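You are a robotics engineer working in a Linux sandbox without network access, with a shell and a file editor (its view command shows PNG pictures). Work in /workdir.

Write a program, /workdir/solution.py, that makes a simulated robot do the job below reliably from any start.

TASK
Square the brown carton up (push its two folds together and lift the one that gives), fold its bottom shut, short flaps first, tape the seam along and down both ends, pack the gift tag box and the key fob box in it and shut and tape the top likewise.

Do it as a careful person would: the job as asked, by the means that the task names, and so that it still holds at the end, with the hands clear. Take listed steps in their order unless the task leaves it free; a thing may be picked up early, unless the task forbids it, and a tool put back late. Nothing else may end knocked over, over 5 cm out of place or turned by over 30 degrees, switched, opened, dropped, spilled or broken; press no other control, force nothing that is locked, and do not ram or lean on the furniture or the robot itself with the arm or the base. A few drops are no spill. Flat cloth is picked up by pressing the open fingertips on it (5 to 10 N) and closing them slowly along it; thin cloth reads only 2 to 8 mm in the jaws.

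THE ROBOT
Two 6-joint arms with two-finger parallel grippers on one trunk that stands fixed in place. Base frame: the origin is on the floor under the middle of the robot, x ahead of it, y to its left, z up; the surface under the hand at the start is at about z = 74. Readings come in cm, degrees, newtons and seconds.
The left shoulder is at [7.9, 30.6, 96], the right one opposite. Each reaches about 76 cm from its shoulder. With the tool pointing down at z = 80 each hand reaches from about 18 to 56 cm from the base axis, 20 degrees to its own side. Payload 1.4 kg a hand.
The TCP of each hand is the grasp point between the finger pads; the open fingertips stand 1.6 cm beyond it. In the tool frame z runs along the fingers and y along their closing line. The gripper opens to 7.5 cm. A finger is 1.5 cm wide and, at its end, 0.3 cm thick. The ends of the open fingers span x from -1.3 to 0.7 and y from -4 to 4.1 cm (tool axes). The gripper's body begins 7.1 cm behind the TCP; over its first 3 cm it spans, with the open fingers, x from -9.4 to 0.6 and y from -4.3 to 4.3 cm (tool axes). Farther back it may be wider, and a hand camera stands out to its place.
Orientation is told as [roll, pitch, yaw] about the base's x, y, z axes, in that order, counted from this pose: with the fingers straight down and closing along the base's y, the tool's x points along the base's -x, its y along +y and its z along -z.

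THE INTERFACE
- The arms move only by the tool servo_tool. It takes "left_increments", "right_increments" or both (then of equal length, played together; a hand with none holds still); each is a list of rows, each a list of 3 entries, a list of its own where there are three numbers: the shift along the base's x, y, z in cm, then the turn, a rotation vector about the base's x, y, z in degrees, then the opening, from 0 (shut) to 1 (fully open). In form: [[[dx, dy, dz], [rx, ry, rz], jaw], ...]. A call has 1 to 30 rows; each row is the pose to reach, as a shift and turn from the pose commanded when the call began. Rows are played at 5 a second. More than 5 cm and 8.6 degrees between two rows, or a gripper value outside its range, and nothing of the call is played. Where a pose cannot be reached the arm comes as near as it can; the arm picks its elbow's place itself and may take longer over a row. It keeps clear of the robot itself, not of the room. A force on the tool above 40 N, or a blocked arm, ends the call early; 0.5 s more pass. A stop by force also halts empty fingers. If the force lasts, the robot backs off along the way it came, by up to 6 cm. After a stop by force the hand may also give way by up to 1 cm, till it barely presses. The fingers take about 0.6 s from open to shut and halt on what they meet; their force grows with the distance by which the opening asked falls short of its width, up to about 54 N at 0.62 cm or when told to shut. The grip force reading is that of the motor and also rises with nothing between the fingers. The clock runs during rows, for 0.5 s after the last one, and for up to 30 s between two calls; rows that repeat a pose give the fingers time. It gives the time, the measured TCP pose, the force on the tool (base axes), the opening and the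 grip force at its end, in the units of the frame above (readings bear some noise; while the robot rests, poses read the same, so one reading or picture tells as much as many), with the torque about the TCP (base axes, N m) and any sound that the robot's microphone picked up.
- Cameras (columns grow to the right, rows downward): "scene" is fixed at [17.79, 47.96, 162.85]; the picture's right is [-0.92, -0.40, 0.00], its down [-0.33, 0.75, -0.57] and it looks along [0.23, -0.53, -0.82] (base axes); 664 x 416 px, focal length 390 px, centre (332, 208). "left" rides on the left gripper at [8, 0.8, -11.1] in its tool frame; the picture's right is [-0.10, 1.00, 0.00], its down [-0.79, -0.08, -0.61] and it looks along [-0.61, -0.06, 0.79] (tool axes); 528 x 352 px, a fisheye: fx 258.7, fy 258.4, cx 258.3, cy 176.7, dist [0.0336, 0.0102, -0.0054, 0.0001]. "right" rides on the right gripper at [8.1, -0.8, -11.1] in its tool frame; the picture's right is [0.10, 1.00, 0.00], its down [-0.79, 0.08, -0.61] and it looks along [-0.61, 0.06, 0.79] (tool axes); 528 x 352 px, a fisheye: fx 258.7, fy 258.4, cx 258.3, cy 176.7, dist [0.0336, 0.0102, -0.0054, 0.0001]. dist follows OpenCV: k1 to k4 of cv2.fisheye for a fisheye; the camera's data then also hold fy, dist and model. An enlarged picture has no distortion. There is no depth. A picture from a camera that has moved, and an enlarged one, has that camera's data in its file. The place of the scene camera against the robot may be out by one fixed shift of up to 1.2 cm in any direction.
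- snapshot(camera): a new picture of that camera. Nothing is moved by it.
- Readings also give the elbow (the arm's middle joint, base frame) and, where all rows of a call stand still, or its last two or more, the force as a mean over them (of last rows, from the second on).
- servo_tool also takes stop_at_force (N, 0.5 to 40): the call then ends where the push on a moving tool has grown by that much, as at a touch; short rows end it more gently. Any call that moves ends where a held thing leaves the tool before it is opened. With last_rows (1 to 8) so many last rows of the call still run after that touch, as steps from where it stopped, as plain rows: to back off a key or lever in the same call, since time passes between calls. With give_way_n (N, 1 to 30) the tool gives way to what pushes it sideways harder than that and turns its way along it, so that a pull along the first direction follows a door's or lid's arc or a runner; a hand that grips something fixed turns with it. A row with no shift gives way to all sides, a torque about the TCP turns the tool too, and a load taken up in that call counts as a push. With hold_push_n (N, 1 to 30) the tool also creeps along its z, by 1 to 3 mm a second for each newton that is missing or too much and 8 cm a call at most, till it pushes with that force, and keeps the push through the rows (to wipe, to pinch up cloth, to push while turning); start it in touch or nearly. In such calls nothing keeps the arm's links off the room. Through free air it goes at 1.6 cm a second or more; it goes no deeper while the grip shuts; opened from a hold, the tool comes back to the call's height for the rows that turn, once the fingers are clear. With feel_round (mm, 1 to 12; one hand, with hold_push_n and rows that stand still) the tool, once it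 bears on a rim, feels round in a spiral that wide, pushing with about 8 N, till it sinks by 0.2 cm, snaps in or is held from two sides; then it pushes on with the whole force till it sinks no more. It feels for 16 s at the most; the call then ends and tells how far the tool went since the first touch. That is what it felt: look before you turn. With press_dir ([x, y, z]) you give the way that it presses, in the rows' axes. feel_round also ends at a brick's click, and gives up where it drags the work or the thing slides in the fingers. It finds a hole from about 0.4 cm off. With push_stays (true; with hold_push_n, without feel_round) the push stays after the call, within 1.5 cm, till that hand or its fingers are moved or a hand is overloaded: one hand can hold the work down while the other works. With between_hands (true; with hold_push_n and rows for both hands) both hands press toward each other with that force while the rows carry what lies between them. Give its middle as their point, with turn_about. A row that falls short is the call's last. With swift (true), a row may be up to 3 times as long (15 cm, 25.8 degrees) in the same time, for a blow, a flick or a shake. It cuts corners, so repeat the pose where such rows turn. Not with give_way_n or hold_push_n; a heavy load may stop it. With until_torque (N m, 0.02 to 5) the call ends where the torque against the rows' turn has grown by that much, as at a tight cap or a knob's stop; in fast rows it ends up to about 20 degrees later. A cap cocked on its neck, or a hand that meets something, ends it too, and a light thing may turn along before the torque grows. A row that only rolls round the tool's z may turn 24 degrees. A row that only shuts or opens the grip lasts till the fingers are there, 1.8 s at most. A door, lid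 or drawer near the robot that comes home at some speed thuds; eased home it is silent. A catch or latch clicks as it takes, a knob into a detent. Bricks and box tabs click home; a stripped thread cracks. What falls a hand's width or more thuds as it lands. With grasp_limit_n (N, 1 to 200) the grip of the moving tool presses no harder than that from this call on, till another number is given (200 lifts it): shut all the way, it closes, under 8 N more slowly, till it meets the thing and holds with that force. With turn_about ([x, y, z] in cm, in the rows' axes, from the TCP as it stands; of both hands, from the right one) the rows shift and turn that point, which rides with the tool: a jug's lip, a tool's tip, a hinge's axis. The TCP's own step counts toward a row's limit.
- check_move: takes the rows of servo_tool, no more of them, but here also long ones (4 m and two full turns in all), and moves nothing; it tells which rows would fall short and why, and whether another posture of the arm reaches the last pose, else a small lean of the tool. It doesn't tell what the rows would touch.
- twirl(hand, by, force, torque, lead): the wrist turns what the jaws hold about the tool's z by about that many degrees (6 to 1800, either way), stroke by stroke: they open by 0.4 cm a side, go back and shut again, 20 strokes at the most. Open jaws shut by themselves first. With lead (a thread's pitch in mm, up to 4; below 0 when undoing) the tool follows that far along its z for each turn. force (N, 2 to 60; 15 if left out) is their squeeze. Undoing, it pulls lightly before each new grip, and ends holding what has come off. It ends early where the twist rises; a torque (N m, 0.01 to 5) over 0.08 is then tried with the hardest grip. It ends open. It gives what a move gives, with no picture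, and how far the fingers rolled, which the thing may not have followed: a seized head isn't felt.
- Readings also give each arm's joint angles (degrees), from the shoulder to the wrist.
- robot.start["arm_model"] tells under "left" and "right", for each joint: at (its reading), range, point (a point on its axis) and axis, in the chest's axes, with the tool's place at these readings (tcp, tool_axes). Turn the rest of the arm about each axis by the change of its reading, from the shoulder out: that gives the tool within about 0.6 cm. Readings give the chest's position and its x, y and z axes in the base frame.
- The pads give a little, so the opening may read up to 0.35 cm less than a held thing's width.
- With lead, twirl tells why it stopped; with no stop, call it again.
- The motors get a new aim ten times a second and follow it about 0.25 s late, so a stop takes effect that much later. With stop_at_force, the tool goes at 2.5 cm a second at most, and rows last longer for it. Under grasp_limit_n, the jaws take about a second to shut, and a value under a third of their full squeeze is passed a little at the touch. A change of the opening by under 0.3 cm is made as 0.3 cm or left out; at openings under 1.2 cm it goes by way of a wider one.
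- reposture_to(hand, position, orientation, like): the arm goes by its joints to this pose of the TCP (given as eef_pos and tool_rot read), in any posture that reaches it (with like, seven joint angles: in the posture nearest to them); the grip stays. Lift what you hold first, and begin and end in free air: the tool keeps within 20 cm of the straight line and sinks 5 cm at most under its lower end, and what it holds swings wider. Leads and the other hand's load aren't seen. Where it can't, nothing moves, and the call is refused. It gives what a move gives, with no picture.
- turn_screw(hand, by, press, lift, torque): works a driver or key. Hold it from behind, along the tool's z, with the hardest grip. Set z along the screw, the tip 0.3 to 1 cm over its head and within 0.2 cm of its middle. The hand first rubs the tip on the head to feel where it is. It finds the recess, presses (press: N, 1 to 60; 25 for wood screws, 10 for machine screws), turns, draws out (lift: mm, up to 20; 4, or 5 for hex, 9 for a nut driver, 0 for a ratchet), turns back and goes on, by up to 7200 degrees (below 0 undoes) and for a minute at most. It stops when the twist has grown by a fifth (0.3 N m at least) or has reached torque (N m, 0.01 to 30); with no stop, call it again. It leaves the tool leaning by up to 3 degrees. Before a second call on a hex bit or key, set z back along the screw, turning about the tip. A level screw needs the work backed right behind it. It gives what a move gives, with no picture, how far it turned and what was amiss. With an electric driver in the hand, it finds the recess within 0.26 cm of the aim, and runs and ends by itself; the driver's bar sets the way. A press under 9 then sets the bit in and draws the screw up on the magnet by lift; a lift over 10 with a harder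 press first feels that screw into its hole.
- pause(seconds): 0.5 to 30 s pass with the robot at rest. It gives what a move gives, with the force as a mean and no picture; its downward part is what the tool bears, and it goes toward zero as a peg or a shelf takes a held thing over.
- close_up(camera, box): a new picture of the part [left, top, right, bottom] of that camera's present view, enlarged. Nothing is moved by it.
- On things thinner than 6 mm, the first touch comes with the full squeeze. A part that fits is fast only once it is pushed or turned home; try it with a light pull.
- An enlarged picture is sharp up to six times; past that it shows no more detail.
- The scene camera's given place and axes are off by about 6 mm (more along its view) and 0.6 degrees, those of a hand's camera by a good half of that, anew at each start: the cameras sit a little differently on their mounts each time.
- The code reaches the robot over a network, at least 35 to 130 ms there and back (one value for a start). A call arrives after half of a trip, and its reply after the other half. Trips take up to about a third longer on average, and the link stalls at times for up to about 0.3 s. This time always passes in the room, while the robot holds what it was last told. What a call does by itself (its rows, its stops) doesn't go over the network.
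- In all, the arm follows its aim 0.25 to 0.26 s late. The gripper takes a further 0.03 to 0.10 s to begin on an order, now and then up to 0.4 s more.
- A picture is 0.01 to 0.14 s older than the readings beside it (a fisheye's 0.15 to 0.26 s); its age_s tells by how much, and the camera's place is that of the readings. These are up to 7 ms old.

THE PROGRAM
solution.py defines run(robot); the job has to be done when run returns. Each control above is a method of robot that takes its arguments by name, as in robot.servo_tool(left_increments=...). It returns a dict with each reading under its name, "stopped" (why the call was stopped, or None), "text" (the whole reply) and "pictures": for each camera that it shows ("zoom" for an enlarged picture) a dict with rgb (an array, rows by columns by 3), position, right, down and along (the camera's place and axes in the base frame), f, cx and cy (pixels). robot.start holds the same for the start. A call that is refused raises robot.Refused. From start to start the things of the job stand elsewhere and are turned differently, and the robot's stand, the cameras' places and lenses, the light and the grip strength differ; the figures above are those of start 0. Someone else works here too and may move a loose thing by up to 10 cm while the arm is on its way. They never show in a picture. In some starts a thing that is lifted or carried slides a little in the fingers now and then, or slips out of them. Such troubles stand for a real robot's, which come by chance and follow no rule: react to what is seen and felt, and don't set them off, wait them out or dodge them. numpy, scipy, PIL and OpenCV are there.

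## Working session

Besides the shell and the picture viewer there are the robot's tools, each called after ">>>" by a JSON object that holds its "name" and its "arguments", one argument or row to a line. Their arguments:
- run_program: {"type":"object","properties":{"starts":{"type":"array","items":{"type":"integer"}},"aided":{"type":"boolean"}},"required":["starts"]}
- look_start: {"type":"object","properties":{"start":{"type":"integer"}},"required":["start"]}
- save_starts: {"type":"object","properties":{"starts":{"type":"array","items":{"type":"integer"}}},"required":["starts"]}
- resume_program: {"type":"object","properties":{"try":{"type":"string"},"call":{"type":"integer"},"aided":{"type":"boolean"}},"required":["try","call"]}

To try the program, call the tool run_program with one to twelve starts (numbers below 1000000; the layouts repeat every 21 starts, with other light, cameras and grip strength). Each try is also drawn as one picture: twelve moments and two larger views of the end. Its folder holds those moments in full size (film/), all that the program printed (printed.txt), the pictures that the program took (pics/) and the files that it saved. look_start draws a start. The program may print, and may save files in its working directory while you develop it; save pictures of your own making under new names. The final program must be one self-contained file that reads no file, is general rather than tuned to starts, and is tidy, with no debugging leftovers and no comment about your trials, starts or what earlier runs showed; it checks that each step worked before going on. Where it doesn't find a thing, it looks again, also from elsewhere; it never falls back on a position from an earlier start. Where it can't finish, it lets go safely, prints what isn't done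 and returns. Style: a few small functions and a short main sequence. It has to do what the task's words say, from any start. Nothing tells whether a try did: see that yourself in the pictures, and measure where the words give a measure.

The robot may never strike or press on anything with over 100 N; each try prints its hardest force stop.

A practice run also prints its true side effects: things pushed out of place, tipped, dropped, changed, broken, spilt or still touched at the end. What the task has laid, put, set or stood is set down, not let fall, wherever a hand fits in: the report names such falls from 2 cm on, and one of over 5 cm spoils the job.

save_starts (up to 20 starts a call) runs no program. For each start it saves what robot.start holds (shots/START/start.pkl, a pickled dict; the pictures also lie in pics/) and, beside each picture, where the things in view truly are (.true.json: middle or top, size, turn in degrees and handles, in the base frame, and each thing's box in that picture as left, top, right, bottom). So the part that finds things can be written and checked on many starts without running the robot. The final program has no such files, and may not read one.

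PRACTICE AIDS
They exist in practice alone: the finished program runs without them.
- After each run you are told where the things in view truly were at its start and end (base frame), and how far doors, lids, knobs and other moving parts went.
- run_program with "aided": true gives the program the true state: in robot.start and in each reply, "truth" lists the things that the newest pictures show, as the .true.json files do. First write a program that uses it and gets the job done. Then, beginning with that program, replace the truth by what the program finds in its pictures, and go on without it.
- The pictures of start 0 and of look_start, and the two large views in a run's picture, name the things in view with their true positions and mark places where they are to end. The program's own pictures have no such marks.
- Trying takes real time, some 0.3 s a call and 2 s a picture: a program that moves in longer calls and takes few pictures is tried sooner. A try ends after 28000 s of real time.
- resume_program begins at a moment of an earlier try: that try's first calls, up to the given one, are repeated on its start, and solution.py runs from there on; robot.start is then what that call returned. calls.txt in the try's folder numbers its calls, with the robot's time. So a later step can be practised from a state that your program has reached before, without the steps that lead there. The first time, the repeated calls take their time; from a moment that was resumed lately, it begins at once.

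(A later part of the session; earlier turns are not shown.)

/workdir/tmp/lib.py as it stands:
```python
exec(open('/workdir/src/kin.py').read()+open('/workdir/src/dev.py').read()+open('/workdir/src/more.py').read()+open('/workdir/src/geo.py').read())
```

```bash
cd /workdir; cat prog/d_handle.py prog/f_main.py
```

```text
# ---------------------------------------------------------------- handling things

def tries(what, done, count=4):
    """Counts attempts until the thing is done."""
    for attempt in range(count):
        if done():
            return
        yield attempt
    check(done(), f"it didn't work to {what}")


@contextmanager
def careful(rig):
    """Whatever goes wrong within, the hands end free, so that they can look and try again."""
    try:
        yield
    except Failed as trouble:
        print("Trouble:", trouble)
        let_go(rig)


def let_go(rig):
    """Takes the force off, lays back what is still held and draws the hands away."""
    for arm in rig.arms[::-1]:
        for _ in range(3):
            if arm.held and abs(arm.gap() - arm.held.width) > .8:
                frame = held_frame(arm)
                arm.held.pose, arm.held = vec(*frame.origin[:2], bearing(frame.axes[:, 0])), None
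            with suppress(Failed):
                if arm.held:
                    arm.travel(holding(arm.held, arm.grasp, Frame(arm.held.pose, 3)))
                    put_down(arm, arm.held.pose)
                else:
                    back_off(arm)
                break


def back_off(arm, distance=5):
    p, R = arm.pose()
    jaw = max(arm.jaw, min(1, (arm.gap() + 1.5) / OPENING))
    ways = [[Goal(p, R, jaw), Goal(p + way * distance, R, jaw)] for way in (-R @ Z, unit(Z - R @ Z), Z, NONE)]
    arm.move(*max(ways, key=lambda goals: min(arm.slack(goals), 1) + min(arm.room(goals, jaw)[1], 1)), step=1.5)


def grasping(grasp, frame, jaw=None):
    return Goal(frame(*grasp[0]), frame.axes @ grasp[1], jaw)


def holding(thing, grasp, frame, *loads):
    return grasping(grasp, frame)._replace(loads=[(frame(*thing.balance), -Z * thing.weight), *loads])


def held_frame(arm):
    (p, R), (place, axes), frame = arm.pose(), arm.grasp, Frame(NONE)
    frame.axes = R @ axes.T
    frame.origin = p - frame.axes @ place
    return frame


def take(arm, thing, grasp, skew=0):
    """Grips the thing; fingers that come down askew turn it by that much."""
    arm.travel(grasping(grasp, Frame(thing.pose + Z * skew, 8), 1.0))
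    thing.pose = confirm(thing, [arm]) + Z * skew
    arm.move(*(grasping(grasp, Frame(thing.pose, lift), thing.jaw) for lift in (7, 0)))
    arm.grip(0, thing.squeeze)
    check(abs(arm.gap() - thing.width) < .6, f"the {thing.name} isn't in the fingers")
    arm.held, arm.grasp = thing, grasp


def put_down(arm, pose):
    thing, grasp = arm.held, arm.grasp
    arm.move(holding(thing, grasp, Frame(pose, .5)), holding(thing, grasp, Frame(pose)), grasping(grasp, Frame(pose)),
             step=.6)
    arm.held, thing.pose = None, vec(*pose)
    arm.grip((thing.width + 1.5) / OPENING)
    arm.move(grasping(grasp, Frame(pose, 8)), step=2)


def carry(arm, end):
    """Carries the held thing just over the table, round other things, or else over them."""
    start = arm.held.pose
    vias = sorted(product(range(38, 62, 4), range(-58, 33, 5), (start[2], end[2])),
                  key=lambda via: length(via[:2] - start[:2]) + length(via[:2] - end[:2]))
    for lift, *corners in [(1.8, start, end), *((1.8, start, via, end) for via in vias[:50]), (10, start, end)]:
        goals = [holding(arm.held, arm.grasp, Frame(pose, lift))
                 for leg in zip(corners, corners[1:]) for pose in between(*leg)]
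        room = arm.room(goals, arm.held.width / OPENING)
        if room.min() > min(room[0], room[-1], 1.2) - .3 and arm.slack(goals) > 0:
            return arm.move(*goals, step=1.5)
    raise Failed(f"there is no way for the {arm.held.name}")


def room_for(rig, thing, place):
    points = np.vstack([solid.surface() for solid in thing.solids(place)])
    return min(solid.distance(points).min() for other in rig.things if other is not thing for solid in other.solids())


def plan_shift(rig, thing, arms, places):
    """The first free place that an arm can take the thing to, with that arm, its best grasp and skew."""
    def ease(option):
        arm, grasp, skew, end = option
        goals = [grasping(grasp, Frame(pose, lift)) for pose in (thing.pose + Z * skew, end) for lift in (0, 4, 8)]
        slack = arm.slack(goals) / 15
        return slack if slack < .1 else min(slack, arm.room(goals, thing.jaw, thing).min() / .7, 1 - abs(skew) / 30)
    for place in places:
        ends = [vec(*place) + Z * turn for turn in range(-720, 721, thing.period)
                if abs(place[2] + turn - thing.pose[2]) <= 180]
        if room_for(rig, thing, place) > .8:
            best = max(product(arms, thing.grasps, thing.skews, ends), key=ease)
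            if ease(best) > .2:
                return best
    return None


def relocate(rig, thing, arms, places, stopovers=(), tolerance=2.0):
    """Moves a box or the gun to one of the places, if need be by way of a stopover."""
    for _ in tries(f"move the {thing.name}", lambda: any(near(thing.pose, p, tolerance, 10) for p in places), 5):
        rig.travel({arm: arm.home for arm in rig.arms})
        plan = plan_shift(rig, thing, arms, [*places, *stopovers])
        check(plan, f"no hand can move the {thing.name}")
        arm, grasp, skew, end = plan
        with careful(rig):
            take(arm, thing, grasp, skew)
            carry(arm, end)
            put_down(arm, end)
            if recognise(thing, [arm.look()]):
                continue
        find(thing, [arm], spans=(16, 16, 100))


# ---------------------------------------------------------------- the job

def find_things(rig):
    """Finds everything roughly from above, calibrates on the flat carton, then finds the rest exactly."""
    things, views = rig.things, [arm.look() for arm in rig.arms]
    rig.things = [Thing("working place", None, Shape([block((30, -75, 0), (70, 35, 8))]), NONE)]
    for arm in rig.arms:
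        arm.travel(arm.home)
        views.append(arm.look())
    for thing, spans in ((rig.carton, (12, 24, 42)), (rig.tags, (20, 25, 90)), (rig.fobs, (20, 25, 90))):
        thing.pose = next(rough_poses(thing, thing.form, views, spans))
    check(any(calibrate(rig, 3) > .6 for _ in range(3)), "the carton isn't to be seen")
    find(rig.gun, [rig.right], spans=(16, 18, 42))
    rig.gun.home = rig.gun.pose
    for box in (rig.tags, rig.fobs):
        find(box, [rig.left], spans=(11, 11, 90))
    rig.things = things


def set_boxes_aside(rig):
    """Puts each box in its waiting place; one that is in the other's way goes to a stopover first."""
    def is_aside(box):
        return near(box.pose, places[box], 2, 10)
    stopovers = [(x, y, azimuth) for x in (50, 44, 56) for y in (12, 6, 18) for azimuth in (0, 30, -30)]
    places = {rig.fobs: vec(60.5, 21.5, -12), rig.tags: vec(61, 12.5, -12)}
    for _ in tries("set the boxes aside", lambda: all(map(is_aside, places))):
        rig.travel({arm: arm.home for arm in rig.arms})
        box, other = sorted(places, key=lambda box: (is_aside(box), -room_for(rig, box, places[box])))
        if room_for(rig, box, places[box]) > .8 and plan_shift(rig, box, rig.arms, [places[box], *stopovers]):
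            relocate(rig, box, rig.arms, [places[box]], stopovers)
        else:
            relocate(rig, other, rig.arms, [STAGING], stopovers)


def make_room(rig):
    """Sets the boxes and the gun aside and lays the carton in the middle, where both arms calibrate on it."""
    set_boxes_aside(rig)
    lay_out(rig, 5, 90)
    check(any(calibrate(rig, 6) > .7 for _ in range(2)), "the arms can't be calibrated")
    find(rig.gun, [rig.right])
    relocate(rig, rig.gun, [rig.right], [GUN_REST])


def shut_bottom(rig):
    turn_to(rig, Form("standing", 87.4), 90)
    fold_far_flap(rig, packed=False)
    fold_near_flap(rig)


def pack_boxes(rig):
    turn_to(rig, rig.carton.form._replace(stance="on end"), 180)
    turn_to(rig, Form("standing", 92.6, below=90), 180)
    pack(rig, rig.tags, 3.2, 4, 0, [(-1.5, 22, 15, 10), (-3.5, 13, 10, 3), (-5.5, 7, 12, 0), (-7, 1.3, 12, 0)])
    pack(rig, rig.fobs, 2.8, 0, .6, [(1.5, 22, 15, 10), (.8, 13, 10, 4), (.2, 7, 8, 2), (-.2, .9, 7, 0)])


def shut_top(rig):
    fold_far_flap(rig, packed=True)
    fold_near_flap(rig)


def tidy_up(rig):
    relocate(rig, rig.gun, [rig.right], [rig.gun.home])
    for arm in rig.arms:
        arm.travel(arm.home)


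STEPS = [("finding the things", find_things), ("making room", make_room), ("squaring the carton up", square_up),
         ("folding the bottom shut", shut_bottom), ("taping the bottom", tape_shut), ("packing the boxes", pack_boxes),
         ("folding the top shut", shut_top), ("taping the top", tape_shut)]


def run(robot):
    rig, left_to_do = Rig(robot), list(STEPS)
    with careful(rig):
        while left_to_do:
            left_to_do[0][1](rig)
            left_to_do.pop(0)
    with careful(rig):
        tidy_up(rig)
    print("Not done: " + ", ".join(name for name, _ in left_to_do) if left_to_do else "Done.")
```

```bash
cd /workdir; cat prog/e_carton.py
```

```text
# ---------------------------------------------------------------- squaring the carton and turning it over

SQUARING, MIDDLE, CREASING = vec(39.5, -7.5, -90), vec(42.5, -1, 90), vec(51.5, -19.5, 97.5)
TAPING, STAGING, GUN_REST = vec(45.2, -2.2, 163), vec(43, 21, 0), vec(47, -46, -102)
TUBES = [Form("lying", 72), Form("lying", 40)]


def slide(rig, goal, spots):
    """Presses on the flat carton, with each arm at its spot along it, and drags it to the goal."""
    def press(arm, pose, lift=0, push=NONE):
        heading = bearing(Frame(start)(spots[arm], 0, 0) - arm.shoulder) + pose[2] - start[2]
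        return fingertip(Frame(pose, 1.2 + lift)(spots[arm], 0, 0), aim(heading, 16), .7, push)

    def drag(arm):
        pull = unit(press(arm, goal).p - press(arm, start).p) * 2.2
        return [press(arm, start), press(arm, start, 0, -6 * Z),
                *(press(arm, pose, 0, pull - 6 * Z) for pose in between(start, goal)),
                press(arm, goal, 0, -6 * Z), press(arm, goal), press(arm, goal, 4)]
    start = rig.carton.pose
    rig.travel({arm: press(arm, start, 7) for arm in spots})
    confirm(rig.carton, spots)
    rig.move({arm: drag(arm) for arm in spots})
    rig.carton.pose = goal


def lay_out(rig, distance, angle):
    """Lays the flat carton in the middle, as nearly as that."""
    carton = rig.carton
    for _ in tries("lay the carton in the middle", lambda: near(carton.pose, SQUARING, distance, angle), 5):
        with careful(rig):
            if length(carton.pose[:2] - SQUARING[:2]) > 5:
                rig.left.travel(rig.left.home)
                slide(rig, vec(*SQUARING[:2], carton.pose[2]), {rig.right: 0})
            else:
                slide(rig, SQUARING, {rig.left: -13, rig.right: 13})
        find(carton, rig.arms)


def leaning(arm, C, tip, lean=35, push=NONE):
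    """Shut fingers that lean outward, with their flat side toward a fold."""
    return fingertip(tip, rot(C.V, -arm.side * lean) @ aim(C.azimuth + 90, 0), 0, push)


def meet_folds(rig, C, height):
    """Sets the left tip on the table at the left fold, and the right one that much higher at the right fold."""
    def beside(arm, gap, z, push=0):
        return leaning(arm, C, C(-arm.side * (HALF_LENGTH + HALF_WIDTH + gap), 0, level[arm] + z), push=-Z * push)
    level = dict.fromkeys(rig.arms, 0.0)
    rig.travel({arm: beside(arm, 1.7, 9) for arm in rig.arms})
    confirm(rig.carton, rig.arms)
    rig.both(beside, (1.7, 1.5), step=2)
    rig.both(beside, (1.7, 0), (1.7, 0, 5), step=.5)
    wanted = {rig.left: rig.left.tip()[2] + .05, rig.right: rig.right.tip()[2] + height}
    level = {arm: z - TABLE for arm, z in wanted.items()}
    rig.both(beside, (1.7, .4), step=.5)
    for _ in range(4):
        rig.both(beside, (1.1, 0), step=.5, rest=1)
        misses = {arm: z - arm.tip()[2] for arm, z in wanted.items()}
        if max(map(abs, misses.values())) < .05:
            break
        level = {arm: level[arm] + .9 * miss for arm, miss in misses.items()}
    rig.move({rig.left: [beside(rig.left, -.6, 0, 1)], rig.right: [beside(rig.right, -.6, 0)]}, step=.3)


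def push_folds(rig, height):
    """Pushes the folds together, lifts the right one and leads it past the upright, as the card springs back."""
    def arc(arm, angle, force, left_lean=35, right_lean=35, radius=15):
        tip = hinge + (C.U * cos(angle) + Z * sin(angle)) * radius
        push = unit(tip - foot) * force
        return leaning(arm, C, foot, left_lean, push - 2 * Z) if arm.side > 0 else leaning(arm, C, tip, right_lean, -push)
    C = Frame(rig.carton.pose)
    meet_folds(rig, C, height)
    foot, hinge, pace = rig.left.tip(), rig.right.tip() - C.U * 15, {"step": .7, "turn": 4}
    rig.both(arc, (0, 6), (5, 15), **pace)
    rig.both(arc, (5, 22), **pace)
    rig.both(arc, (8, 18), (12, 8, 35, 31), (18, 6, 35, 27), (30, 5, 35, 20), **pace)
    if abs(length(rig.right.tip() - rig.left.tip() + foot - hinge) - 15) > .6:
        rig.both(arc, (15, 4), (0, 2), **pace)
        raise Failed("the fold doesn't give")
    rig.both(arc, (45, 4, 35, 15), (60, 3, 35, 10), (75, 3, 40, 10), (90, 3, 45, 10),
             *((angle, 0, 58, angle / 3 - 20, 14.3) for angle in (90, 100, 110, 120, 130, 138)), **pace)
    rig.call("pause", seconds=12)
    rig.both(arc, *((angle, 0, 58, max(10, angle / 3 - 20), 14.3) for angle in range(130, 50, -10)), step=1.2)
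    rig.move({rig.left: [leaning(rig.left, C, foot - C.U * 3 + Z * z, 58) for z in (1, 6)],
              rig.right: [arc(rig.right, angle, 0, 58, 10, 16.5) for angle in (55, 50)]}, step=1.5)
    rig.carton.pose, rig.carton.form = vec(*C(-5.7, 0, 0)[:2], C.azimuth), TUBES[0]


def square_up(rig):
    carton = rig.carton
    for attempt in tries("square the carton up", lambda: carton.form.shear > 45):
        check(carton.form == FLAT, "the carton is only half open")
        lay_out(rig, 1.8, 4)
        with careful(rig):
            push_folds(rig, (.8, .92, .66, .85)[attempt])
        find(carton, rig.arms, [*TUBES, FLAT])


Quarter = namedtuple("Quarter", "across beyond half below ahead way jaw stagger start end")
# The line between the hands: its angle to the carton and how far beyond the middle it lies, so that gravity helps;
# half the carton's width along it; how far below and ahead of it the edge is that must clear the table; the way
# round; the opening; how much higher the left hand is, which shears an open tube till all fingertips bear on it;
# and where the line is before and after.
QUARTERS = {
    "lying": Quarter(0, 0, HALF_LENGTH, HALF_WIDTH + CARD, HALF_HEIGHT + FLAP, 1, .85, 1.4, vec(40, -2.5, 90), MIDDLE),
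    "standing": Quarter(90, 3.8, HALF_WIDTH, 12, HALF_LENGTH + 4.15, -1, .2, 0, vec(49, -2, 90), vec(44, -2, 90)),
    "on end": Quarter(90, 3.8, HALF_WIDTH, HALF_LENGTH + CARD, HALF_HEIGHT + 4.1, -1, .2, 0, vec(47.2, -2, 90),
                      vec(44.5, -2, 90))}


def shifted(pose, u, v):
    return vec(*Frame(pose)(u, v, 0)[:2], pose[2])


def squeeze_line(carton, quarter):
    return shifted((*carton.pose[:2], wrap(carton.pose[2] + quarter.across, 90, 180)), 0, -quarter.beyond)


def clamping(arm, quarter, F, turned, pitch, tilt, gap, force):
    """The two fingertips of a hand on a wall of the carton, when it has turned that far, or a gap off it."""
    tip = F(arm.side * (quarter.half + CARD + gap), 0, 0) + rot(F.U, turned) @ Z * quarter.stagger * (arm.side > 0)
    R = rot(F.U, pitch) @ aim(F.azimuth + 90 + 90 * arm.side, tilt)
    return Goal(tip - R @ vec(-.6, 0, 1.6), R, quarter.jaw, [(tip, F.U * arm.side * force)])


def centre(rig, quarter):
    """Takes the carton between both hands, as level as they can be, and slides it straight in front of the robot."""
    def way(arm, tilt, pitch):
        stages = [(start, 4, 0), (start, 1, 0), *((pose, 0, 6.5) for pose in between(start, end)), (end, 0, 0), (end, 4, 0)]
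        return [clamping(arm, quarter, Frame(pose, quarter.below + .5), 0, pitch, tilt, *stage) for pose, *stage in stages]

    def best_way(arm):
        options = (way(arm, *hold) for hold in product((77, 68, 55, 40), pitches))
        return max(options, key=lambda goals: min(2, arm.slack(goals), 2 * arm.room(goals, quarter.jaw, carton).min()))
    carton, start, end = rig.carton, squeeze_line(rig.carton, quarter), quarter.start
    pitches = (-45, -30) if quarter.stagger else (10, -13, -35)
    ways = {arm: best_way(arm) for arm in rig.arms}
    rig.travel({arm: way[0] for arm, way in ways.items()})
    confirm(carton, rig.arms)
    rig.move(ways, step=.8)
    carton.pose = vec(*shifted(end, 0, quarter.beyond)[:2], carton.pose[2] + end[2] - start[2])


def tumbling(arm, quarter):
    """The way of one hand as the two squeeze the carton and give it a quarter turn about the line between them."""
    def clamp(twist, share, lift, gap, force):
        height = quarter.below * cos(90 * share) + quarter.ahead * sin(90 * share) + lift
        F, pitch = Frame(start + (end - start) * share, height), twist + quarter.way * (share - .5) * (86 - 5 * gap)
        return clamping(arm, quarter, F, quarter.way * 90 * share, pitch, 76.5 - 3 * gap, gap, force)
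    start, end = squeeze_line(arm.rig.carton, quarter), quarter.end
    stages = [(0, 0, 4, 0), (0, 0, 1.5, 0), (0, 0, 0, 7.5), *((share, 1.3, 0, 6) for share in np.linspace(0, 1, 7)),
              (1, -.1, 0, 6), (1, 0, 0, 0), (1, 0, 1, 0), (1, 0, 4, 0)]
    return max(([clamp(twist, *stage) for stage in stages] for twist in range(-39, 4, 3)), key=arm.slack)


def tumble(rig, ways):
    rig.travel({arm: way[0] for arm, way in ways.items()})
    confirm(rig.carton, rig.arms)
    for first, last, step in ((1, 3, .7), (3, 10, .8), (10, 13, .5), (13, 14, 1.5)):
        rig.move({arm: way[first:last] for arm, way in ways.items()}, step=step, turn=4)


def turn_to(rig, form, azimuth):
    """Gives the carton the quarter turn that leads to a form."""
    carton, before = rig.carton, rig.carton.form
    quarter = QUARTERS[before.stance]
    for _ in tries("turn the carton", lambda: carton.form.stance == form.stance, 6):
        with careful(rig):
            ways = {arm: tumbling(arm, quarter) for arm in rig.arms}
            within_reach = all(arm.slack(way) > 1 for arm, way in ways.items())
            if within_reach and near(squeeze_line(carton, quarter), quarter.start, 3, 8):
                tumble(rig, ways)
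                carton.pose, carton.form = vec(*quarter.end[:2], azimuth), form
            else:
                centre(rig, quarter)
        find(carton, rig.arms, [before, form])


# ---------------------------------------------------------------- folding the flaps

Pinch = namedtuple("Pinch", "side tilt deep")
FAR_END, NEAR_END = Pinch(-1, 74, 2.2), Pinch(1, 77, 1.9)


def seam(carton, pose=None):
    """The frame of the seam: U runs along it, at the height of the long flaps' hinges."""
    return Frame(carton.pose if pose is None else pose, carton.form.solids[0].centre[2] + HALF_HEIGHT)


def fold_of(carton, pinch):
    return carton.form.near if pinch.side > 0 else carton.form.far


def pinching(C, pinch, fold, out=0.0, lift=0.0, jaw=None):
    """The left hand on a long flap, reaching in from its end, or that far out beyond its edge."""
    Q = rot(C.U, pinch.side * fold)
    R = Q @ aim(C.azimuth + 180, pinch.tilt)
    on_flap = vec(HALF_LENGTH - .3 - pinch.deep, pinch.side * CARD / 2, 5 + out)
    return Goal(C(0, pinch.side * HALF_WIDTH, lift) + Q @ C.axes @ on_flap - R @ Z * 1.6, R, jaw)


def take_flap(rig, pinch):
    left, carton, fold = rig.left, rig.carton, fold_of(rig.carton, pinch)
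    left.travel(pinching(seam(carton), pinch, fold, out=5, jaw=.5))
    confirm(carton, [left])
    left.move(*(pinching(seam(carton), pinch, fold, out) for out in (4.5, 0)))
    left.grip(0)
    check(.12 < left.gap() < .6, "the flap isn't in the fingers")


def leave_flap(rig, pinch):
    rig.left.grip(.45)
    rig.left.move(pinching(seam(rig.carton), pinch, fold_of(rig.carton, pinch), out=4.5), step=1.5)


def dragging(carton, pinch, goal):
    poses, fold = between(carton.pose, goal), fold_of(carton, pinch)
    return [pinching(seam(carton, pose), pinch, fold, lift=.4) for pose in poses] + [pinching(seam(carton, goal), pinch, fold)]


def drag_by_flap(rig, pinch, goal):
    rig.left.move(*dragging(rig.carton, pinch, goal), step=1.2, turn=5)
    rig.carton.pose = goal.copy()


def place_carton(rig, goal, distance=1.5, angle=4):
    """Slides the open carton to a pose by one of its long flaps."""
    def ease(pinch):
        goals = dragging(carton, pinch, goal)
        return min(rig.left.slack(goals) / 8, rig.left.room(goals, 0, carton).min() / 2, 1)
    carton = rig.carton
    for _ in tries("put the carton in its place", lambda: near(carton.pose, goal, distance, angle)):
        with careful(rig):
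            rig.right.travel(rig.right.home)
            middles = [Pinch(side, tilt, 8) for tilt in (45, 55) for side in (-1, 1)]
            pinch = max([*(middles if carton.form.far < 12 else ()), NEAR_END, FAR_END], key=ease)
            take_flap(rig, pinch)
            drag_by_flap(rig, pinch, goal)
            leave_flap(rig, pinch)
        find(carton, rig.arms)


def on_short_flap(arm, C, fold, radius, tilt, load=1.0, v=0.0):
    """A fingertip on the short flap of the arm's side, pushing as hard as the crease resists."""
    force = load * ((.14 * fold + 2.7) / radius + (fold > 85)) * (fold > 0)
    out, face = Z * cos(fold) - C.U * arm.side * sin(fold), Z * sin(fold) + C.U * arm.side * cos(fold)
    tip = C(arm.side * HALF_LENGTH, v, -CARD) + out * radius + face * CARD
    return fingertip(tip, aim(C.azimuth - 90 - arm.side * (93 - tilt / 4), tilt), 0, -face * force)


def fold_short_flaps(rig, packed):
    """Bends the short flaps far in, so that they stay flat; over the boxes the right one is only held down."""
    def stages(arm, *steps):
        return [on_short_flap(arm, C, *step, v=2.5 * packed) for step in steps]
    C, held = seam(rig.carton), (95, 5, 32)
    rig.travel({arm: stages(arm, (-35, 9, 55))[0] for arm in rig.arms})
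    confirm(rig.carton, rig.arms)
    flat = [(-20, 6.5, 55), (0, 6, 55), (20, 6, 55), (40, 6, 50), (60, 5.5, 45), (90, 5.5, 36)]
    beyond = [(110, 5.5, 30), (135, 5.5, 22), (150, 6, 15), (167, 6.3, 12)]
    back = [(150, 6, 15, .8), (135, 5.5, 22, .6), (110, 5.5, 30, .3), (95, 5, 36, .3)]
    rig.move({rig.left: stages(rig.left, *flat, *beyond),
              rig.right: stages(rig.right, *flat, *([held] * 4 if packed else beyond))})
    rig.call("pause", seconds=1)
    rig.move({rig.left: stages(rig.left, *back), rig.right: stages(rig.right, *([held] * 4 if packed else back))})
    rig.left.move(*stages(rig.left, (85, 5.5, 36, 0), (40, 7, 38, 0), (-10, 11, 45, 0)), step=1.5)
    rig.carton.form = rig.carton.form._replace(short=98)


def crease(rig, pinch, folds):
    """Rolls the pinched flap about its hinge."""
    rig.left.move(*(pinching(seam(rig.carton), pinch, fold) for fold in folds))
    rig.carton.form = rig.carton.form._replace(**{"near" if pinch.side > 0 else "far": folds[-1]})


def set_crease(rig, pinch):
    """Bends the pinched flap flat, so that it stays leaning in, and tells whether it went all the way."""
    crease(rig, pinch, (45, 60, 72, 85))
    flat = length(rig.left.pose()[0] - pinching(seam(rig.carton), pinch, 85).p) < 2.5
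    rig.call("pause", seconds=5)
    crease(rig, pinch, (70, 55, 43))
    return flat


def fold_far_flap(rig, packed):
    """Folds the short flaps in and creases the far flap, which then keeps them down."""
    carton, creased = rig.carton, False
    for _ in tries("fold the short flaps and the far one", lambda: creased and carton.form.far > 25):
        place_carton(rig, MIDDLE, 2, 4)
        with careful(rig):
            if carton.form.short < 80 or packed and carton.form.far < 25:
                fold_short_flaps(rig, packed)
                find(carton, [rig.left], [carton.form, carton.form._replace(short=40)])
                check(carton.form.short > 80, "a short flap has sprung up")
            take_flap(rig, FAR_END)
            crease(rig, FAR_END, (15, 32))
            back_off(rig.right, 9)
            rig.right.travel(rig.right.home)
            drag_by_flap(rig, FAR_END, CREASING)
            creased = set_crease(rig, FAR_END)
            leave_flap(rig, FAR_END)
        find(carton, rig.arms, [carton.form._replace(far=fold) for fold in (40, 5)])


def fold_near_flap(rig):
    """Creases the near flap, holding it so near its end that the fingers pass the far one."""
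    carton, creased = rig.carton, False
    for attempt in tries("crease the near flap", lambda: creased and carton.form.near > 25):
        pinch = NEAR_END._replace(deep=NEAR_END.deep + (0, -.5, .5, -.8)[attempt])
        with careful(rig):
            rig.right.travel(rig.right.home)
            take_flap(rig, pinch)
            drag_by_flap(rig, pinch, CREASING)
            crease(rig, pinch, (15, 30))
            creased = set_crease(rig, pinch)
            if creased:
                drag_by_flap(rig, pinch, TAPING)
            leave_flap(rig, pinch)
        find(carton, rig.arms, [carton.form._replace(near=fold) for fold in (40, 5)])


# ---------------------------------------------------------------- taping and packing

WALL, TOP = HALF_LENGTH + 1.45, 1.5  # where the roller's axis is as it runs on an end wall and on the top


def rolling(gun, grasp, C, u, z, slope, push=NONE):
    """The right hand with the gun's roller at a place of the seam, and its handle at a slope toward U."""
    frame = Frame(NONE)
    frame.axes = np.column_stack([-C.U * cos(slope) - Z * sin(slope), Z * cos(slope) - C.U * sin(slope), C.V])
    frame.origin = C(u, 0, z) - frame.axes @ ROLLER
    return holding(gun, grasp, frame, (C(u, 0, z), -push))


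def taping_grasp(rig):
    """The grasp on the gun's handle that leaves the arm most play at both ends of the carton."""
    def play(grasp):
        ends = (-WALL - 2.5, -4.6, 87), (-WALL, TOP, 87), (WALL, -5.8, 44, -C.U * 6), (WALL + 2.5, -5.5, 44)
        return rig.right.slack([rolling(rig.gun, grasp, C, *end) for end in ends])
    C = seam(rig.carton)
    return max(((vec(3, 0, 2.4), aim(0, tilt, 180)) for tilt in range(0, 19, 3)), key=play)


def astride(C, u, z, gap, push=NONE):
    """The left hand with one fingertip on each long flap."""
    return fingertip(C(u, 0, z), aim(C.azimuth + 180, np.interp(z, (1, 9), (24, 36))), gap / OPENING, push)


def backing(C, z, press=0):
    """A left fingertip on the far part of the top, beside the seam."""
    return fingertip(C(-2.5, -4.8, z), aim(-60, 32), 0, -Z * press)


def shut_flaps(rig):
    """Presses both long flaps down with the left hand, which stays on them."""
    carton, C = rig.carton, seam(rig.carton)
    rig.left.travel(astride(C, 3.5, 10, 7.5))
    confirm(carton, [rig.left])
    stages = (5, 7.5, 0), (3, 7.5, 5), (2, 6.5, 10), (1, 5, 15), (.4, 3, 20)
    rig.left.move(*(astride(seam(carton), 3, z, gap, -Z * force) for z, gap, force in stages), step=.7)
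    check(abs(C.of(rig.left.tip())[2]) < 1.2, "the long flaps don't go down")
    find(carton, [rig.right], [carton.form._replace(far=90, near=90)], spans=(4, 4, 14))


def roll(rig, *stages, step=.5):
    """Leads the gun's roller through stages and tells how often tape was heard coming off the roll."""
    rig.heard.clear()
    rig.right.move(*(rolling(rig.gun, rig.right.grasp, seam(rig.carton), *stage) for stage in stages), step=step)
    return rig.heard.count("rip")


def run_tape(rig):
    """Rolls the tape up the far end, along the seam and down the near end, while the left hand holds the carton."""
    C, left = seam(rig.carton), rig.left
    inward, down, outward = C.U * 6, -Z * 6.5, -C.U * 7
    rig.right.travel(rolling(rig.gun, rig.right.grasp, C, -WALL - 2.5, -4.4, 87))
    farther = roll(rig, (-WALL - .4, -4.4, 87), (-WALL, -4.4, 87, inward)) + roll(rig, (-WALL, 0, 87, inward))
    top = roll(rig, (-WALL, .5, 87, inward / 3), (-WALL, 1.5, 87), (-11.4, 2, 87), (-10.4, 1.7, 87), (-10.3, TOP, 87, down))
    check(C.of(held_frame(rig.right)(*ROLLER))[2] > .5, "the roller hasn't come over the far edge")
    top += roll(rig, (-7.5, TOP, 87, down))
    left.move(astride(C, 3.5, -.2, 3, -Z * 8), astride(C, 3.5, -.2, 3), astride(C, 4.5, 1.5, 3), astride(C, 14, 4, 3))
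    left.travel(fingertip(C(12, -22, 10), aim(-60, 35)))
    top += roll(rig, (-3, TOP, 76, down), (4, TOP, 50, down), (10.2, TOP, 44, down))
    left.travel(backing(C, 3))
    left.move(*(backing(C, .3, press) for press in (0, 20)), step=.8)
    roll(rig, (10.3, TOP, 44), (11.8, 1.7, 44), (WALL + .6, .8, 44), (WALL + .8, -.4, 44), (WALL + .5, -1.1, 44))
    nearer = roll(rig, (WALL, -1.1, 44, outward)) + roll(rig, (WALL, -5.2, 44, outward))
    roll(rig, (WALL, -4.8, 44), (WALL + 2.5, -5, 44), step=.8)
    left.move(*(backing(C, z) for z in (.3, 3)))
    left.travel(left.home)
    roll(rig, (WALL + 5, -4, 60), (WALL + 8, -1, 75), (WALL + 8, 4, 75), step=1.2)
    return farther >= 2 and top >= 9 and nearer >= 2


def shows_tape(view, carton):
    """Whether the seam is more strongly coloured than the card on both sides of it."""
    C, saturation = seam(carton), cv2.cvtColor(view.rgb, cv2.COLOR_RGB2HSV)[..., 1]
    lines = np.array([np.linspace(C(-9, v, CARD), C(9, v, CARD), 10) for v in (0, -5, 5)])
    middle, *sides = np.median(sample(saturation, view.project(lines)), axis=1)
    return middle > 1.35 * max(sides)


def tape_shut(rig):
    """Shuts the long flaps and tapes them."""
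    carton, heard, seen = rig.carton, False, False
    shut, ajar = carton.form._replace(far=90, near=90), carton.form
    for _ in tries("tape the seam", lambda: heard and seen):
        if min(carton.form.far, carton.form.near) < 75:
            place_carton(rig, TAPING, 2, 6)
        with careful(rig):
            shut_flaps(rig)
            grasp = taping_grasp(rig)
            take(rig.right, rig.gun, grasp)
            rig.right.move(holding(rig.gun, grasp, Frame(rig.gun.pose, 5)))
            heard = run_tape(rig)
            rig.right.travel(holding(rig.gun, grasp, Frame(GUN_REST, 4)))
            put_down(rig.right, GUN_REST)
        find(rig.gun, [rig.right], spans=(11, 11, 100))
        relocate(rig, rig.gun, [rig.right], [GUN_REST], tolerance=4)
        seen = any(shows_tape(view, carton) for view in find(carton, rig.arms, [shut, ajar]))
        if seen:
            carton.form = shut


def lower_in(rig, box, grasp, v, way):
    """Lifts the held box over the flaps and sets it in the carton; the way has (u, height, lean, pitch)."""
    def at(u, height, lean, pitch):
        frame = Frame((*C(u, v, 0)[:2], C.azimuth - 90), height)
        frame.axes = rot(C.V, lean) @ rot(C.U, -pitch) @ frame.axes
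        return frame
    left, C = rig.left, Frame(rig.carton.pose)
    frames = [Frame(box.pose, 3), at(20, 12, 0, 6), at(19, 22, 0, 14), at(*way[0])]
    left.move(*(holding(box, grasp, frame) for frame in frames), step=2)
    left.move(*(holding(box, grasp, at(*stage)) for stage in way[1:]), grasping(grasp, at(*way[-1])), step=.8)
    check(abs(left.gap() - box.width) < .6, f"the {box.name} has slipped")
    check(length(left.pose()[0] - grasping(grasp, at(*way[-1])).p) < 1.6, f"the {box.name} doesn't go in")
    left.held = None
    rig.things.remove(box)
    left.grip((box.width + .8) / OPENING)
    left.move(*(grasping(grasp, at(*stage)) for stage in way[-2::-1]), step=1.5)


def pack(rig, box, off_centre, tilt, v, way):
    grasp = Z * (box.height + .1) - X * off_centre, aim(0, tilt)
    for _ in tries(f"pack the {box.name}", lambda: box not in rig.things, 3):
        find(box, [rig.left])
        relocate(rig, box, [rig.left], [STAGING], tolerance=3)
        place_carton(rig, MIDDLE, 2, 5)
        box.pose[2] = wrap(box.pose[2], 0, 180)
        with careful(rig):
            take(rig.left, box, grasp)
            lower_in(rig, box, grasp, v, way)
        find(rig.carton, rig.arms)
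```

```bash
cd /workdir; cat dev/hook.py; cat b.sh lg.sh sm.sh rs.sh reg.sh dry2.sh; cat dev/recs.py tmp/v1.py; ls; ls dev
```

```text
# ================= dev hook
import sys, pickle, zlib
np.set_printoptions(precision=1, suppress=True, linewidth=200)
D = dict(n=0, seen={}, shots=[], states={}, last={}, theta=2, recs=[], rig=None, t=0, fit=None)
NAMES = {"F": "brown carton", "R": "brown carton right wall", "B": "brown carton back wall", "L": "brown carton left wall"}
for _s, _n in (("F", "front"), ("R", "right"), ("B", "back"), ("L", "left")):
    NAMES[_s + "BF"], NAMES[_s + "TF"] = f"brown carton {_n} bottom flap", f"brown carton {_n} top flap"
def panels(theta, flaps):
    u, w, n = np.eye(3); s = u * cos(theta) + n * sin(theta); L = -11 * u + n * CARD / 2; out = []
    for name, a, e, ln, hh, inward in (("F", L, u, 22, 5.05, n), ("R", L + 22 * u, s, 15, 4.7, np.cross(s, w)), ("B", L + 15 * s, u, 22, 5.05, -n), ("L", L, s, 15, 4.7, -np.cross(s, w))):
        mid = a + e * ln / 2 - inward * CARD / 2; out.append((name, mid))
        for end, sg in (("B", -1), ("T", 1)):
            f = flaps.get(name + end + "F", 0); out.append((name + end + "F", mid + sg * w * hh + (sg * w * cos(f) + inward * sin(f)) * 3.8))
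    return out
def true_carton(S=None):
    S = S or D["seen"]; now = lambda k: S[NAMES[k]]["now"]
    th = [now(k) if k != "B" else 180 - now(k) for k in "LRB" if NAMES[k] in S]
    theta = D["theta"] = th[0] if th else D["theta"]
    flaps = {k: now(k) for k in NAMES if len(k) == 3 and NAMES[k] in S}
    B = panels(theta, flaps); mid = np.mean([b[1] for b in B if len(b[0]) == 1], 0)
    M = np.array([b[1] - mid for b in B if NAMES[b[0]] in S]); P = np.array([S[NAMES[b[0]]]["centre"] for b in B if NAMES[b[0]] in S])
    if len(P) < 3: return None
    A = Rotation.align_vectors(P - P.mean(0), M - M.mean(0))[0].as_matrix()
    return P.mean(0) - A @ M.mean(0), A, theta, flaps
def true_pose(thing):
    S = D["seen"]
    if thing.colour == "brown":
        t = true_carton()
        if t is None: return None, ""
        c, A, th, fl = t; up = np.abs(A[2]).argmax()
        return vec(*c[:2], bearing(A[:, 1 if up == 0 else 0])), f"z{c[2]:.1f} tilt{np.degrees(np.arccos(min(1,abs(A[2, up])))):.0f} th{th:.0f} " + " ".join(f"{k[:2]}{v:.0f}" for k, v in fl.items() if abs(v) > 3)
    t = S.get({"tape gun": "blue tape gun"}.get(thing.name, thing.name))
    if t is None: return None, ""
    return (vec(*t["handles"][0][:2], t["yaw"]), "") if thing.colour == "blue" else (vec(*t["centre"][:2], t["yaw"] + 90), f"z{t['centre'][2]:.1f}")
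def where(k=2):
    f, N = sys._getframe(1), []
    while f:
        if f.f_code.co_name[0] not in "<_" and f.f_code.co_name != "print" and f.f_code.co_name not in ("call", "play", "move", "both", "roll", "run", "go", "where", "log", "recognise", "tell"): N.append(f.f_code.co_name)
        if f.f_code.co_name == "run": break
        f = f.f_back
    return "<".join(N[:k])
LOG, _print, MAX_TROUBLE = open("log.txt", "w"), print, 7
def log(*a): _print(f"[{D['n']} {D['t']:.0f}s]", *a, file=LOG, flush=True)
def print(*a):
    log(*a); _print(f"[{D['n']}]", *a); D["troubles"] = D.get("troubles", 0) + (a[0] == "Trouble:")
    if D["troubles"] > MAX_TROUBLE: raise Abort
class Abort(BaseException): pass
def tell(thing, tag=""):
    p, info = true_pose(thing)
    if p is None: return log(tag, thing.name, thing.pose, "no truth")
    e = thing.pose - p; e[2] = wrap(e[2], period=180)
    log(tag, thing.name.split()[1], thing.pose, "err", e, info)
def state(rig):
    return dict(arms=[(a.errors, a.order, a.give, a.jaw, a.mount, a.held and a.held.name, a.grasp) for a in rig.arms], casts=[list(a.casts) for a in rig.arms], n=D["n"], extra={k: v for k, v in vars(rig).items() if isinstance(v, (int, float, np.ndarray, bool))},
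                things={t.name: (t.pose.copy(), tuple(t.form) if isinstance(t.form, Form) else None, t in rig.things, getattr(t, "home", None)) for t in (rig.carton, rig.tags, rig.fobs, rig.gun)})
def restore(rig, S):
    T = {t.name: t for t in rig.things}; D["n"] = S["n"]; vars(rig).update(S.get("extra", {}))
    for a, s in zip(rig.arms, S["arms"]): a.errors, a.order, a.give, a.jaw, a.mount, held, a.grasp = s; a.held = T.get(held)
    for a, c in zip(rig.arms, S.get("casts", ())): a.casts = c
    for name, (pose, form, there, home) in S["things"].items():
        t = T[name]; t.pose = pose; t.home = home
        if form: t.form = Form(*form)
        if not there: rig.things.remove(t)
class _Robot:
    def __init__(s, r): s.r, s.start, s.Refused = r, r.start, r.Refused
    def __getattr__(s, name):
        def _f(**k):
            rig = D["rig"]
            if rig: D["states"][D["n"]] = pickle.dumps(state(rig))
            D["n"] += 1
            try: r = getattr(s.r, name)(**k)
            except s.Refused as e: log("REFUSED", where(), e); raise
            D["t"] = r.get("t", D["t"])
            if r.get("truth"): D["seen"] = {t["name"]: t for t in r["truth"]}
            if r.get("stopped"): log("STOP", where(), r["stopped"])
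            for l in r["text"].splitlines():
                if l.startswith("heard:") or "out of reach" in l: log(where(), l[:150])
            if rig:
                for t in (rig.tags, rig.fobs, rig.gun):
                    p = true_pose(t)[0]
                    if p is not None:
                        if t.name in D["last"] and length(p[:2] - D["last"][t.name][:2]) > 1.5 and t not in (rig.left.held, rig.right.held): log("MOVED", t.name, D["last"][t.name], p, where())
                        D["last"][t.name] = p
            if name == "snapshot" and k["camera"] != "scene":
                D["shots"].append((k["camera"], r["pictures"][k["camera"]], {**{a: b for a, b in rig.reading.items() if a not in ("pictures", "truth")}, "errors": (rig.left.errors.copy(), rig.right.errors.copy()), "seen": D["seen"], "n": D["n"]}))
            return r
        return _f
_look, _recognise, _best_fit, _calibrate, _run, _move = Arm.look, recognise, best_fit, calibrate, run, Rig.move
def look(arm):
    v = _look(arm); v.index = len(D["shots"]) - 1; return v
Arm.look = look
def best_fit(*a):
    f = _best_fit(*a); D["fit"].append(f); return f
def recognise(thing, views, forms=(), *a, **k):
    D["fit"] = []; before = thing.pose.copy(); D["recs"].append((D["n"], thing.name, before, [tuple(f) for f in forms or [thing.form] if isinstance(f, Form)], [v.index for v in views], a, k, where()))
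    ok = _recognise(thing, views, forms, *a, **k); f = max(D["fit"], key=worth)
    tell(thing, f"{'' if ok else 'NOT FOUND '}{where()} #{len(D['recs']) - 1} {f.count}/{f.share:.2f} d{length((thing.pose - before)[:2]):.1f} " + (f.form[0][:2] + ",".join(f"{x:.0f}" for x in f.form[1:5]) if isinstance(f.form, Form) and f.form != FLAT else ""))
    return ok
def calibrate(rig, count):
    s = _calibrate(rig, count); tell(rig.carton, f"calib {s:.2f} L{rig.left.errors[:9]} R{rig.right.errors[:9]}"); return s
def move(rig, ways, *a, **k):
    _move(rig, ways, *a, **k); w = where(1)
    if w == "run_tape" and rig.right in ways:
        C, a = seam(rig.carton), rig.right; p, R = a.pose(); G = R @ a.grasp[1].T; r = held_frame(a)(*ROLLER)
        log("  roller", C.of(r), "push", a.push(r, [(p + G @ (rig.gun.balance - a.grasp[0]), -Z * rig.gun.weight)]) @ C.axes, "axis", np.degrees(G[:, 2] @ C.axes)[::2], "slope %.0f" % np.degrees(np.arctan2(-G[2, 0], -G[:, 0] @ C.U)), "slack %.0f" % a.slack(ways[a]), true_pose(rig.carton)[0], true_pose(rig.carton)[1][:14])
    elif any(x in w for x in VERBOSE):
        t = true_pose(rig.carton)
        log(" ", w, *[f"{arm.name[0]} miss{arm.pose()[0] - g[-1].p}" for arm, g in ways.items()], t[0], t[1])
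Rig.move = move
VERBOSE = ("slide", "push_folds", "tumble", "centre", "short", "crease", "drag", "shut_flaps", "run_tape", "lower_in")
RESUME, ONLY = None, None
class _Rig(Rig):
    def __init__(s, robot):
        if RESUME and not robot.start.get("pictures", {}).keys() >= {"left", "right"}:
            robot.start = {**robot.start, "pictures": {h: dict(position=NONE, right=X, down=Y, along=Z) for h in ("left", "right")}}
        super().__init__(robot); D["rig"] = s
        if RESUME: restore(s, pickle.loads(RESUME))
Rig = _Rig
def run(robot):
    r = _Robot(robot); D["seen"] = {t["name"]: t for t in robot.start.get("truth", [])}
    if ONLY: STEPS[:] = ONLY
    STEPS[:] = [(n, (lambda rig, n=n, f=f: (log("=====", n), f(rig)))) for n, f in STEPS]
    try: _run(r)
    except Abort: pass
    finally:
        pickle.dump((robot.start, D["shots"], D["seen"], D["recs"]), open("data.pkl", "wb")); pickle.dump(D["states"], open("states.pkl", "wb"))
#!/bin/bash
# b.sh [hook.py ...] : solution.py = prog/*.py + hooks
cd /workdir; cat prog/*.py > solution.py
for f in "$@"; do cat "$f" >> solution.py; done
python3 -m pyflakes solution.py 2>/dev/null; python3 -c "compile(open('solution.py').read(),'s','exec')"
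#!/bin/bash
# lg.sh RUN [from-call] [to-call] [width]
cd /workdir; awk -v a=${2:-0} -v b=${3:-9999} '{n=substr($1,2)+0; if(n>=a&&n<=b) print}' runs/$1/log.txt | sed 's/ tilt0//; s/  */ /g; s/\[ /[/g; s/ \]/]/g; s/ carton \[/ [/' | cut -c1-${4:-190}
#!/bin/bash
# sm.sh RUN : the notable lines of a log
cd /workdir; ./lg.sh $1 0 9999 ${2:-170} | grep -E "=====|Trouble|NOT FOUND|STOP|REFUSED|MOVED|calib|find<(square|turn_to|fold_flaps|tape_shut|place|lay_out)|heard: [^r]|heard: .*[^p]$|Done|Not done|out of reach" | grep -v "find<tape_shut.* gun"
#!/bin/bash
# rs.sh RUN CALL 'python: ONLY = ...' : build for resume_program
cd /workdir; python3 - "$@" > tmp/_resume.py <<'P'
import sys,pickle
S=pickle.load(open(f'runs/{sys.argv[1]}/states.pkl','rb')); n=int(sys.argv[2])
a,b=pickle.loads(S[n-1]),pickle.loads(S.get(n,S[n-1])); b['n']=n
b['arms']=[(y[0],x[1],x[2],x[3],*y[4:]) for x,y in zip(a['arms'],b['arms'])]
print('RESUME =',repr(pickle.dumps(b))); print(sys.argv[3])
P
./b.sh dev/hook.py tmp/_resume.py
#!/bin/bash
cd /workdir; o=$1; shift; python3 dev/reg.py $o 0 2 "$@" & python3 dev/reg.py $o 1 2 "$@"; wait
#!/bin/bash
cd /workdir; (python3 dev/dry.py "$1" "$3" $4 > tmp/d1.txt 2>&1 &  python3 dev/dry.py "$2" "$3" $4 > tmp/d2.txt 2>&1; wait); cat tmp/d1.txt tmp/d2.txt | cut -c1-200
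exec(open('/workdir/dev/lib.py').read())
_h=open('/workdir/dev/hook.py').read()
exec(_h[:_h.index('def where')])
def load(run):
    st,shots,T,recs=pickle.load(open(f'/workdir/runs/{run}/data.pkl','rb'))
    return st,shots,recs
class Rec:
    def __init__(s,data,i):
        st,shots,recs=data
        s.n,name,s.before,forms,idx,s.a,s.k,s.where=recs[i][:8]
        s.rig,s.views=views_of(st,[shots[j] for j in idx])
        s.thing=next(t for t in s.rig.things if t.name==name); s.thing.pose=s.before.copy()
        s.forms=[Form(*f) for f in forms]
        if s.forms: s.thing.form=s.forms[0]
        D['seen']={}
        for j in idx: D['seen'].update(shots[j][2]['seen'])
        s.true,s.info=true_pose(s.thing)
        s.tc=true_carton() if name=='brown carton' else None
        if s.true is not None: s.true[2]=wrap(s.true[2],s.before[2],180 if name!='tape gun' else 360)
exec(open('/workdir/dev/recs.py').read())
ims=[]
for a in sys.argv[1:]:
    run,ii=a.split(':'); data=load(run)
    for i in map(int,ii.split(',')):
        r=Rec(data,i); ok=recognise(r.thing,r.views,r.forms,*r.a,**r.k); print(run,i,ok,r.thing.pose,r.true)
        for v in r.views:
            e=v.evidence[r.thing.colour]
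            ims+=[cv2.resize(draw(v,[r.thing]),None,fx=.5,fy=.5,interpolation=cv2.INTER_AREA)[::-1,::-1],np.dstack([np.clip(-e,0,1)*120,np.clip(e,0,1)*255,e*0])[::-1,::-1]]
sheet(ims,2,.9)
b.sh
dev
dry.py
dry2.sh
exp
fit2.py
fit3.py
fitcam.py
last.sh
lg.sh
mk.sh
mont.py
pic.py
pics
pr.sh
prog
reg.sh
rs.sh
runs
shots
sm.sh
solution.py
src
start0
td.py
tmp
collect.py
collect2.py
collect3.py
dry.py
ed.py
hook.py
lib.py
marg.py
mock.py
recs.py
reg.py
regshow.py
shots.py
zz.py
```

```bash
cd /workdir; cat dev/lib.py dev/reg.py dev/regshow.py; ls runs | tail -30; python3 tmp/v1.py 118_start32:19,22,61,73
```

```text
import sys,runpy,os,time,pickle,glob,json; sys.path.insert(0,'/workdir/dev'); from mock import *
os.chdir('/workdir/tmp')
for _f in sorted(glob.glob('/workdir/prog/*.py')): exec(compile(open(_f).read(),_f,'exec'))
from PIL import Image
np.set_printoptions(precision=2,suppress=True,linewidth=170)
class Still:
    def __init__(s,start): s.start=start
def views_of(start,shots):
    rig=Rig(Still(start)); V=[]
    for h,pic,r in shots:
        rig.reading=r
        if 'errors' in r: rig.left.errors,rig.right.errors=r['errors']
        V.append(View(getattr(rig,h),pic))
    return rig,V
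def run_views(run):
    st,shots,T=pickle.load(open(f'/workdir/runs/{run}/data.pkl','rb'))[:3]
    return (*views_of(st,shots),T)
def sheet(ims,cols=4,scale=.5,out='/workdir/tmp/m.png'):
    ims=[cv2.resize(np.uint8(np.clip(i,0,255)),None,fx=scale,fy=scale,interpolation=cv2.INTER_AREA if scale<1 else cv2.INTER_CUBIC) for i in ims]
    ims+=[ims[0]*0]*(-len(ims)%cols)
    Image.fromarray(np.vstack([np.hstack(ims[i:i+cols]) for i in range(0,len(ims),cols)])).save(out)
def draw(v,things,w=4):
    im=np.ascontiguousarray(cv2.resize(np.uint8(np.clip(v.rgb,0,255)),None,fx=2,fy=2,interpolation=cv2.INTER_CUBIC))
    for t in things:
        S=shown(t)
        for p in outline(v,S)[1]: cv2.circle(im,tuple(np.int32((p*2+.5)*8)),14,(255,0,255),-1,shift=3)
        for p in match(v,t.colour,S,w).pixels: cv2.circle(im,tuple(np.int32((p*2+.5)*8)),12,(0,255,255),-1,shift=3)
    return im
def flat(pose): return Thing('carton','brown',FLAT,pose)
def true_flat(T):
    c=T['brown carton']; return vec(*(vec(*c['centre'])+rot(Z,c['yaw'])@X*7.5)[:2],c['yaw'])
def true_box(T,n): return vec(*T[n]['centre'][:2],T[n]['yaw']+90)
def true_gun(T): g=T['blue tape gun']; return vec(*g['handles'][0][:2],g['yaw'])
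"""reg.py OUT part nparts RUN... : replays recognise on the recorded looks"""
exec(open('/workdir/dev/recs.py').read())
out,part,n=sys.argv[1],int(sys.argv[2]),int(sys.argv[3]); R=[]; _bf=best_fit; F=[]
def best_fit(*a): F.append(_bf(*a)); return F[-1]
for run in sys.argv[4:][part::n]:
    st,shots,recs=load(run); st0=st
    if 'left' not in st['pictures'] or run[:3] in('093',): st={**st,'pictures':{h:dict(position=NONE,right=X,down=Y,along=Z) for h in('left','right')}}
    rig=Rig(Still(st)); S=pickle.load(open(f'/workdir/runs/{run}/states.pkl','rb')); s0=pickle.loads(S[max(S)]); V=[]
    for a,s in zip(rig.arms,s0['arms']): a.mount=s[4]
    for h,pic,r in shots:
        rig.reading=r; rig.left.errors,rig.right.errors=r['errors']
        for a in rig.arms: a.jaw=a.gap()/7.5
        V.append(View(getattr(rig,h),pic))
    for i,(n_,name,before,forms,idx,a,k,where) in enumerate(recs):
        t=next(t for t in rig.things if t.name==name); t.pose=before.copy(); forms=[Form(*f) for f in forms]
        if forms: t.form=forms[0]
        rig.left.errors,rig.right.errors=shots[idx[-1]][2]['errors']; D['seen']={}
        for j in idx: D['seen'].update(shots[j][2]['seen'])
        true=true_pose(t)[0]; F.clear(); ok=recognise(t,[V[j] for j in idx],forms,*a,**k); f=max(F,key=worth)
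        if true is None: continue
        e=f.pose-true; e[2]=wrap(e[2],period=180); b=before-true; b[2]=wrap(b[2],period=180)
        R.append((run,i,where,name,ok,f.count,f.share,length(e[:2]),e[2],length(b[:2]),b[2],tuple(f.form[1:5]) if forms else ()))
pickle.dump(R,open(f'/workdir/tmp/reg_{out}_{part}.pkl','wb'))
import pickle,glob,sys,collections,numpy as np
L=lambda o:{r[:2]:r for f in glob.glob(f'/workdir/tmp/reg_{o}_*.pkl') for r in pickle.load(open(f,'rb'))}
A=[L(o) for o in sys.argv[1:]]
for a in A:
    G=collections.defaultdict(list)
    for r in a.values(): G[r[2]+' '+r[3].split()[1]].append(r)
    for k,R in sorted(G.items()):
        ok=[r for r in R if r[4]] or R; print(f'{k:34s} n{len(R):3d} lost {sum(not r[4] for r in R)} share {np.mean([r[6] for r in ok]):.2f}/{min(r[6] for r in ok):.2f} d {np.mean([r[7] for r in ok]):.2f}/{max(r[7] for r in ok):.1f} az {np.mean([abs(r[8]) for r in ok]):.1f}/{max(abs(r[8]) for r in ok):.1f}  prior d {np.median([r[9] for r in ok]):.2f} az {np.median([abs(r[10]) for r in ok]):.1f}')
    print()
097_start6
098_start6
099_start6
100_start16
101_start16
103_start27
103_start41
104_start27
105_start27
106_start27
107_start24
107_start62
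108_start62
109_start62
110_start62
111_start21
111_start22
111_start23
111_start25
112_start21
113_start21
114_start21
115_start25
116_start25
117_start25
118_start26
118_start28
118_start30
118_start32
119_start32
118_start32 19 False [42.4 -1.5 90.4] [42.4 -1.2 90. ]
118_start32 22 False [42.4 -1.6 90.4] [42.6 -1.6 90.3]
118_start32 61 False [42.4 -1.1 89.9] [42.4 -1.1 90.1]
118_start32 73 False [ 44.9  -3.  158.9] [ 44.7  -3.  160.1]
```

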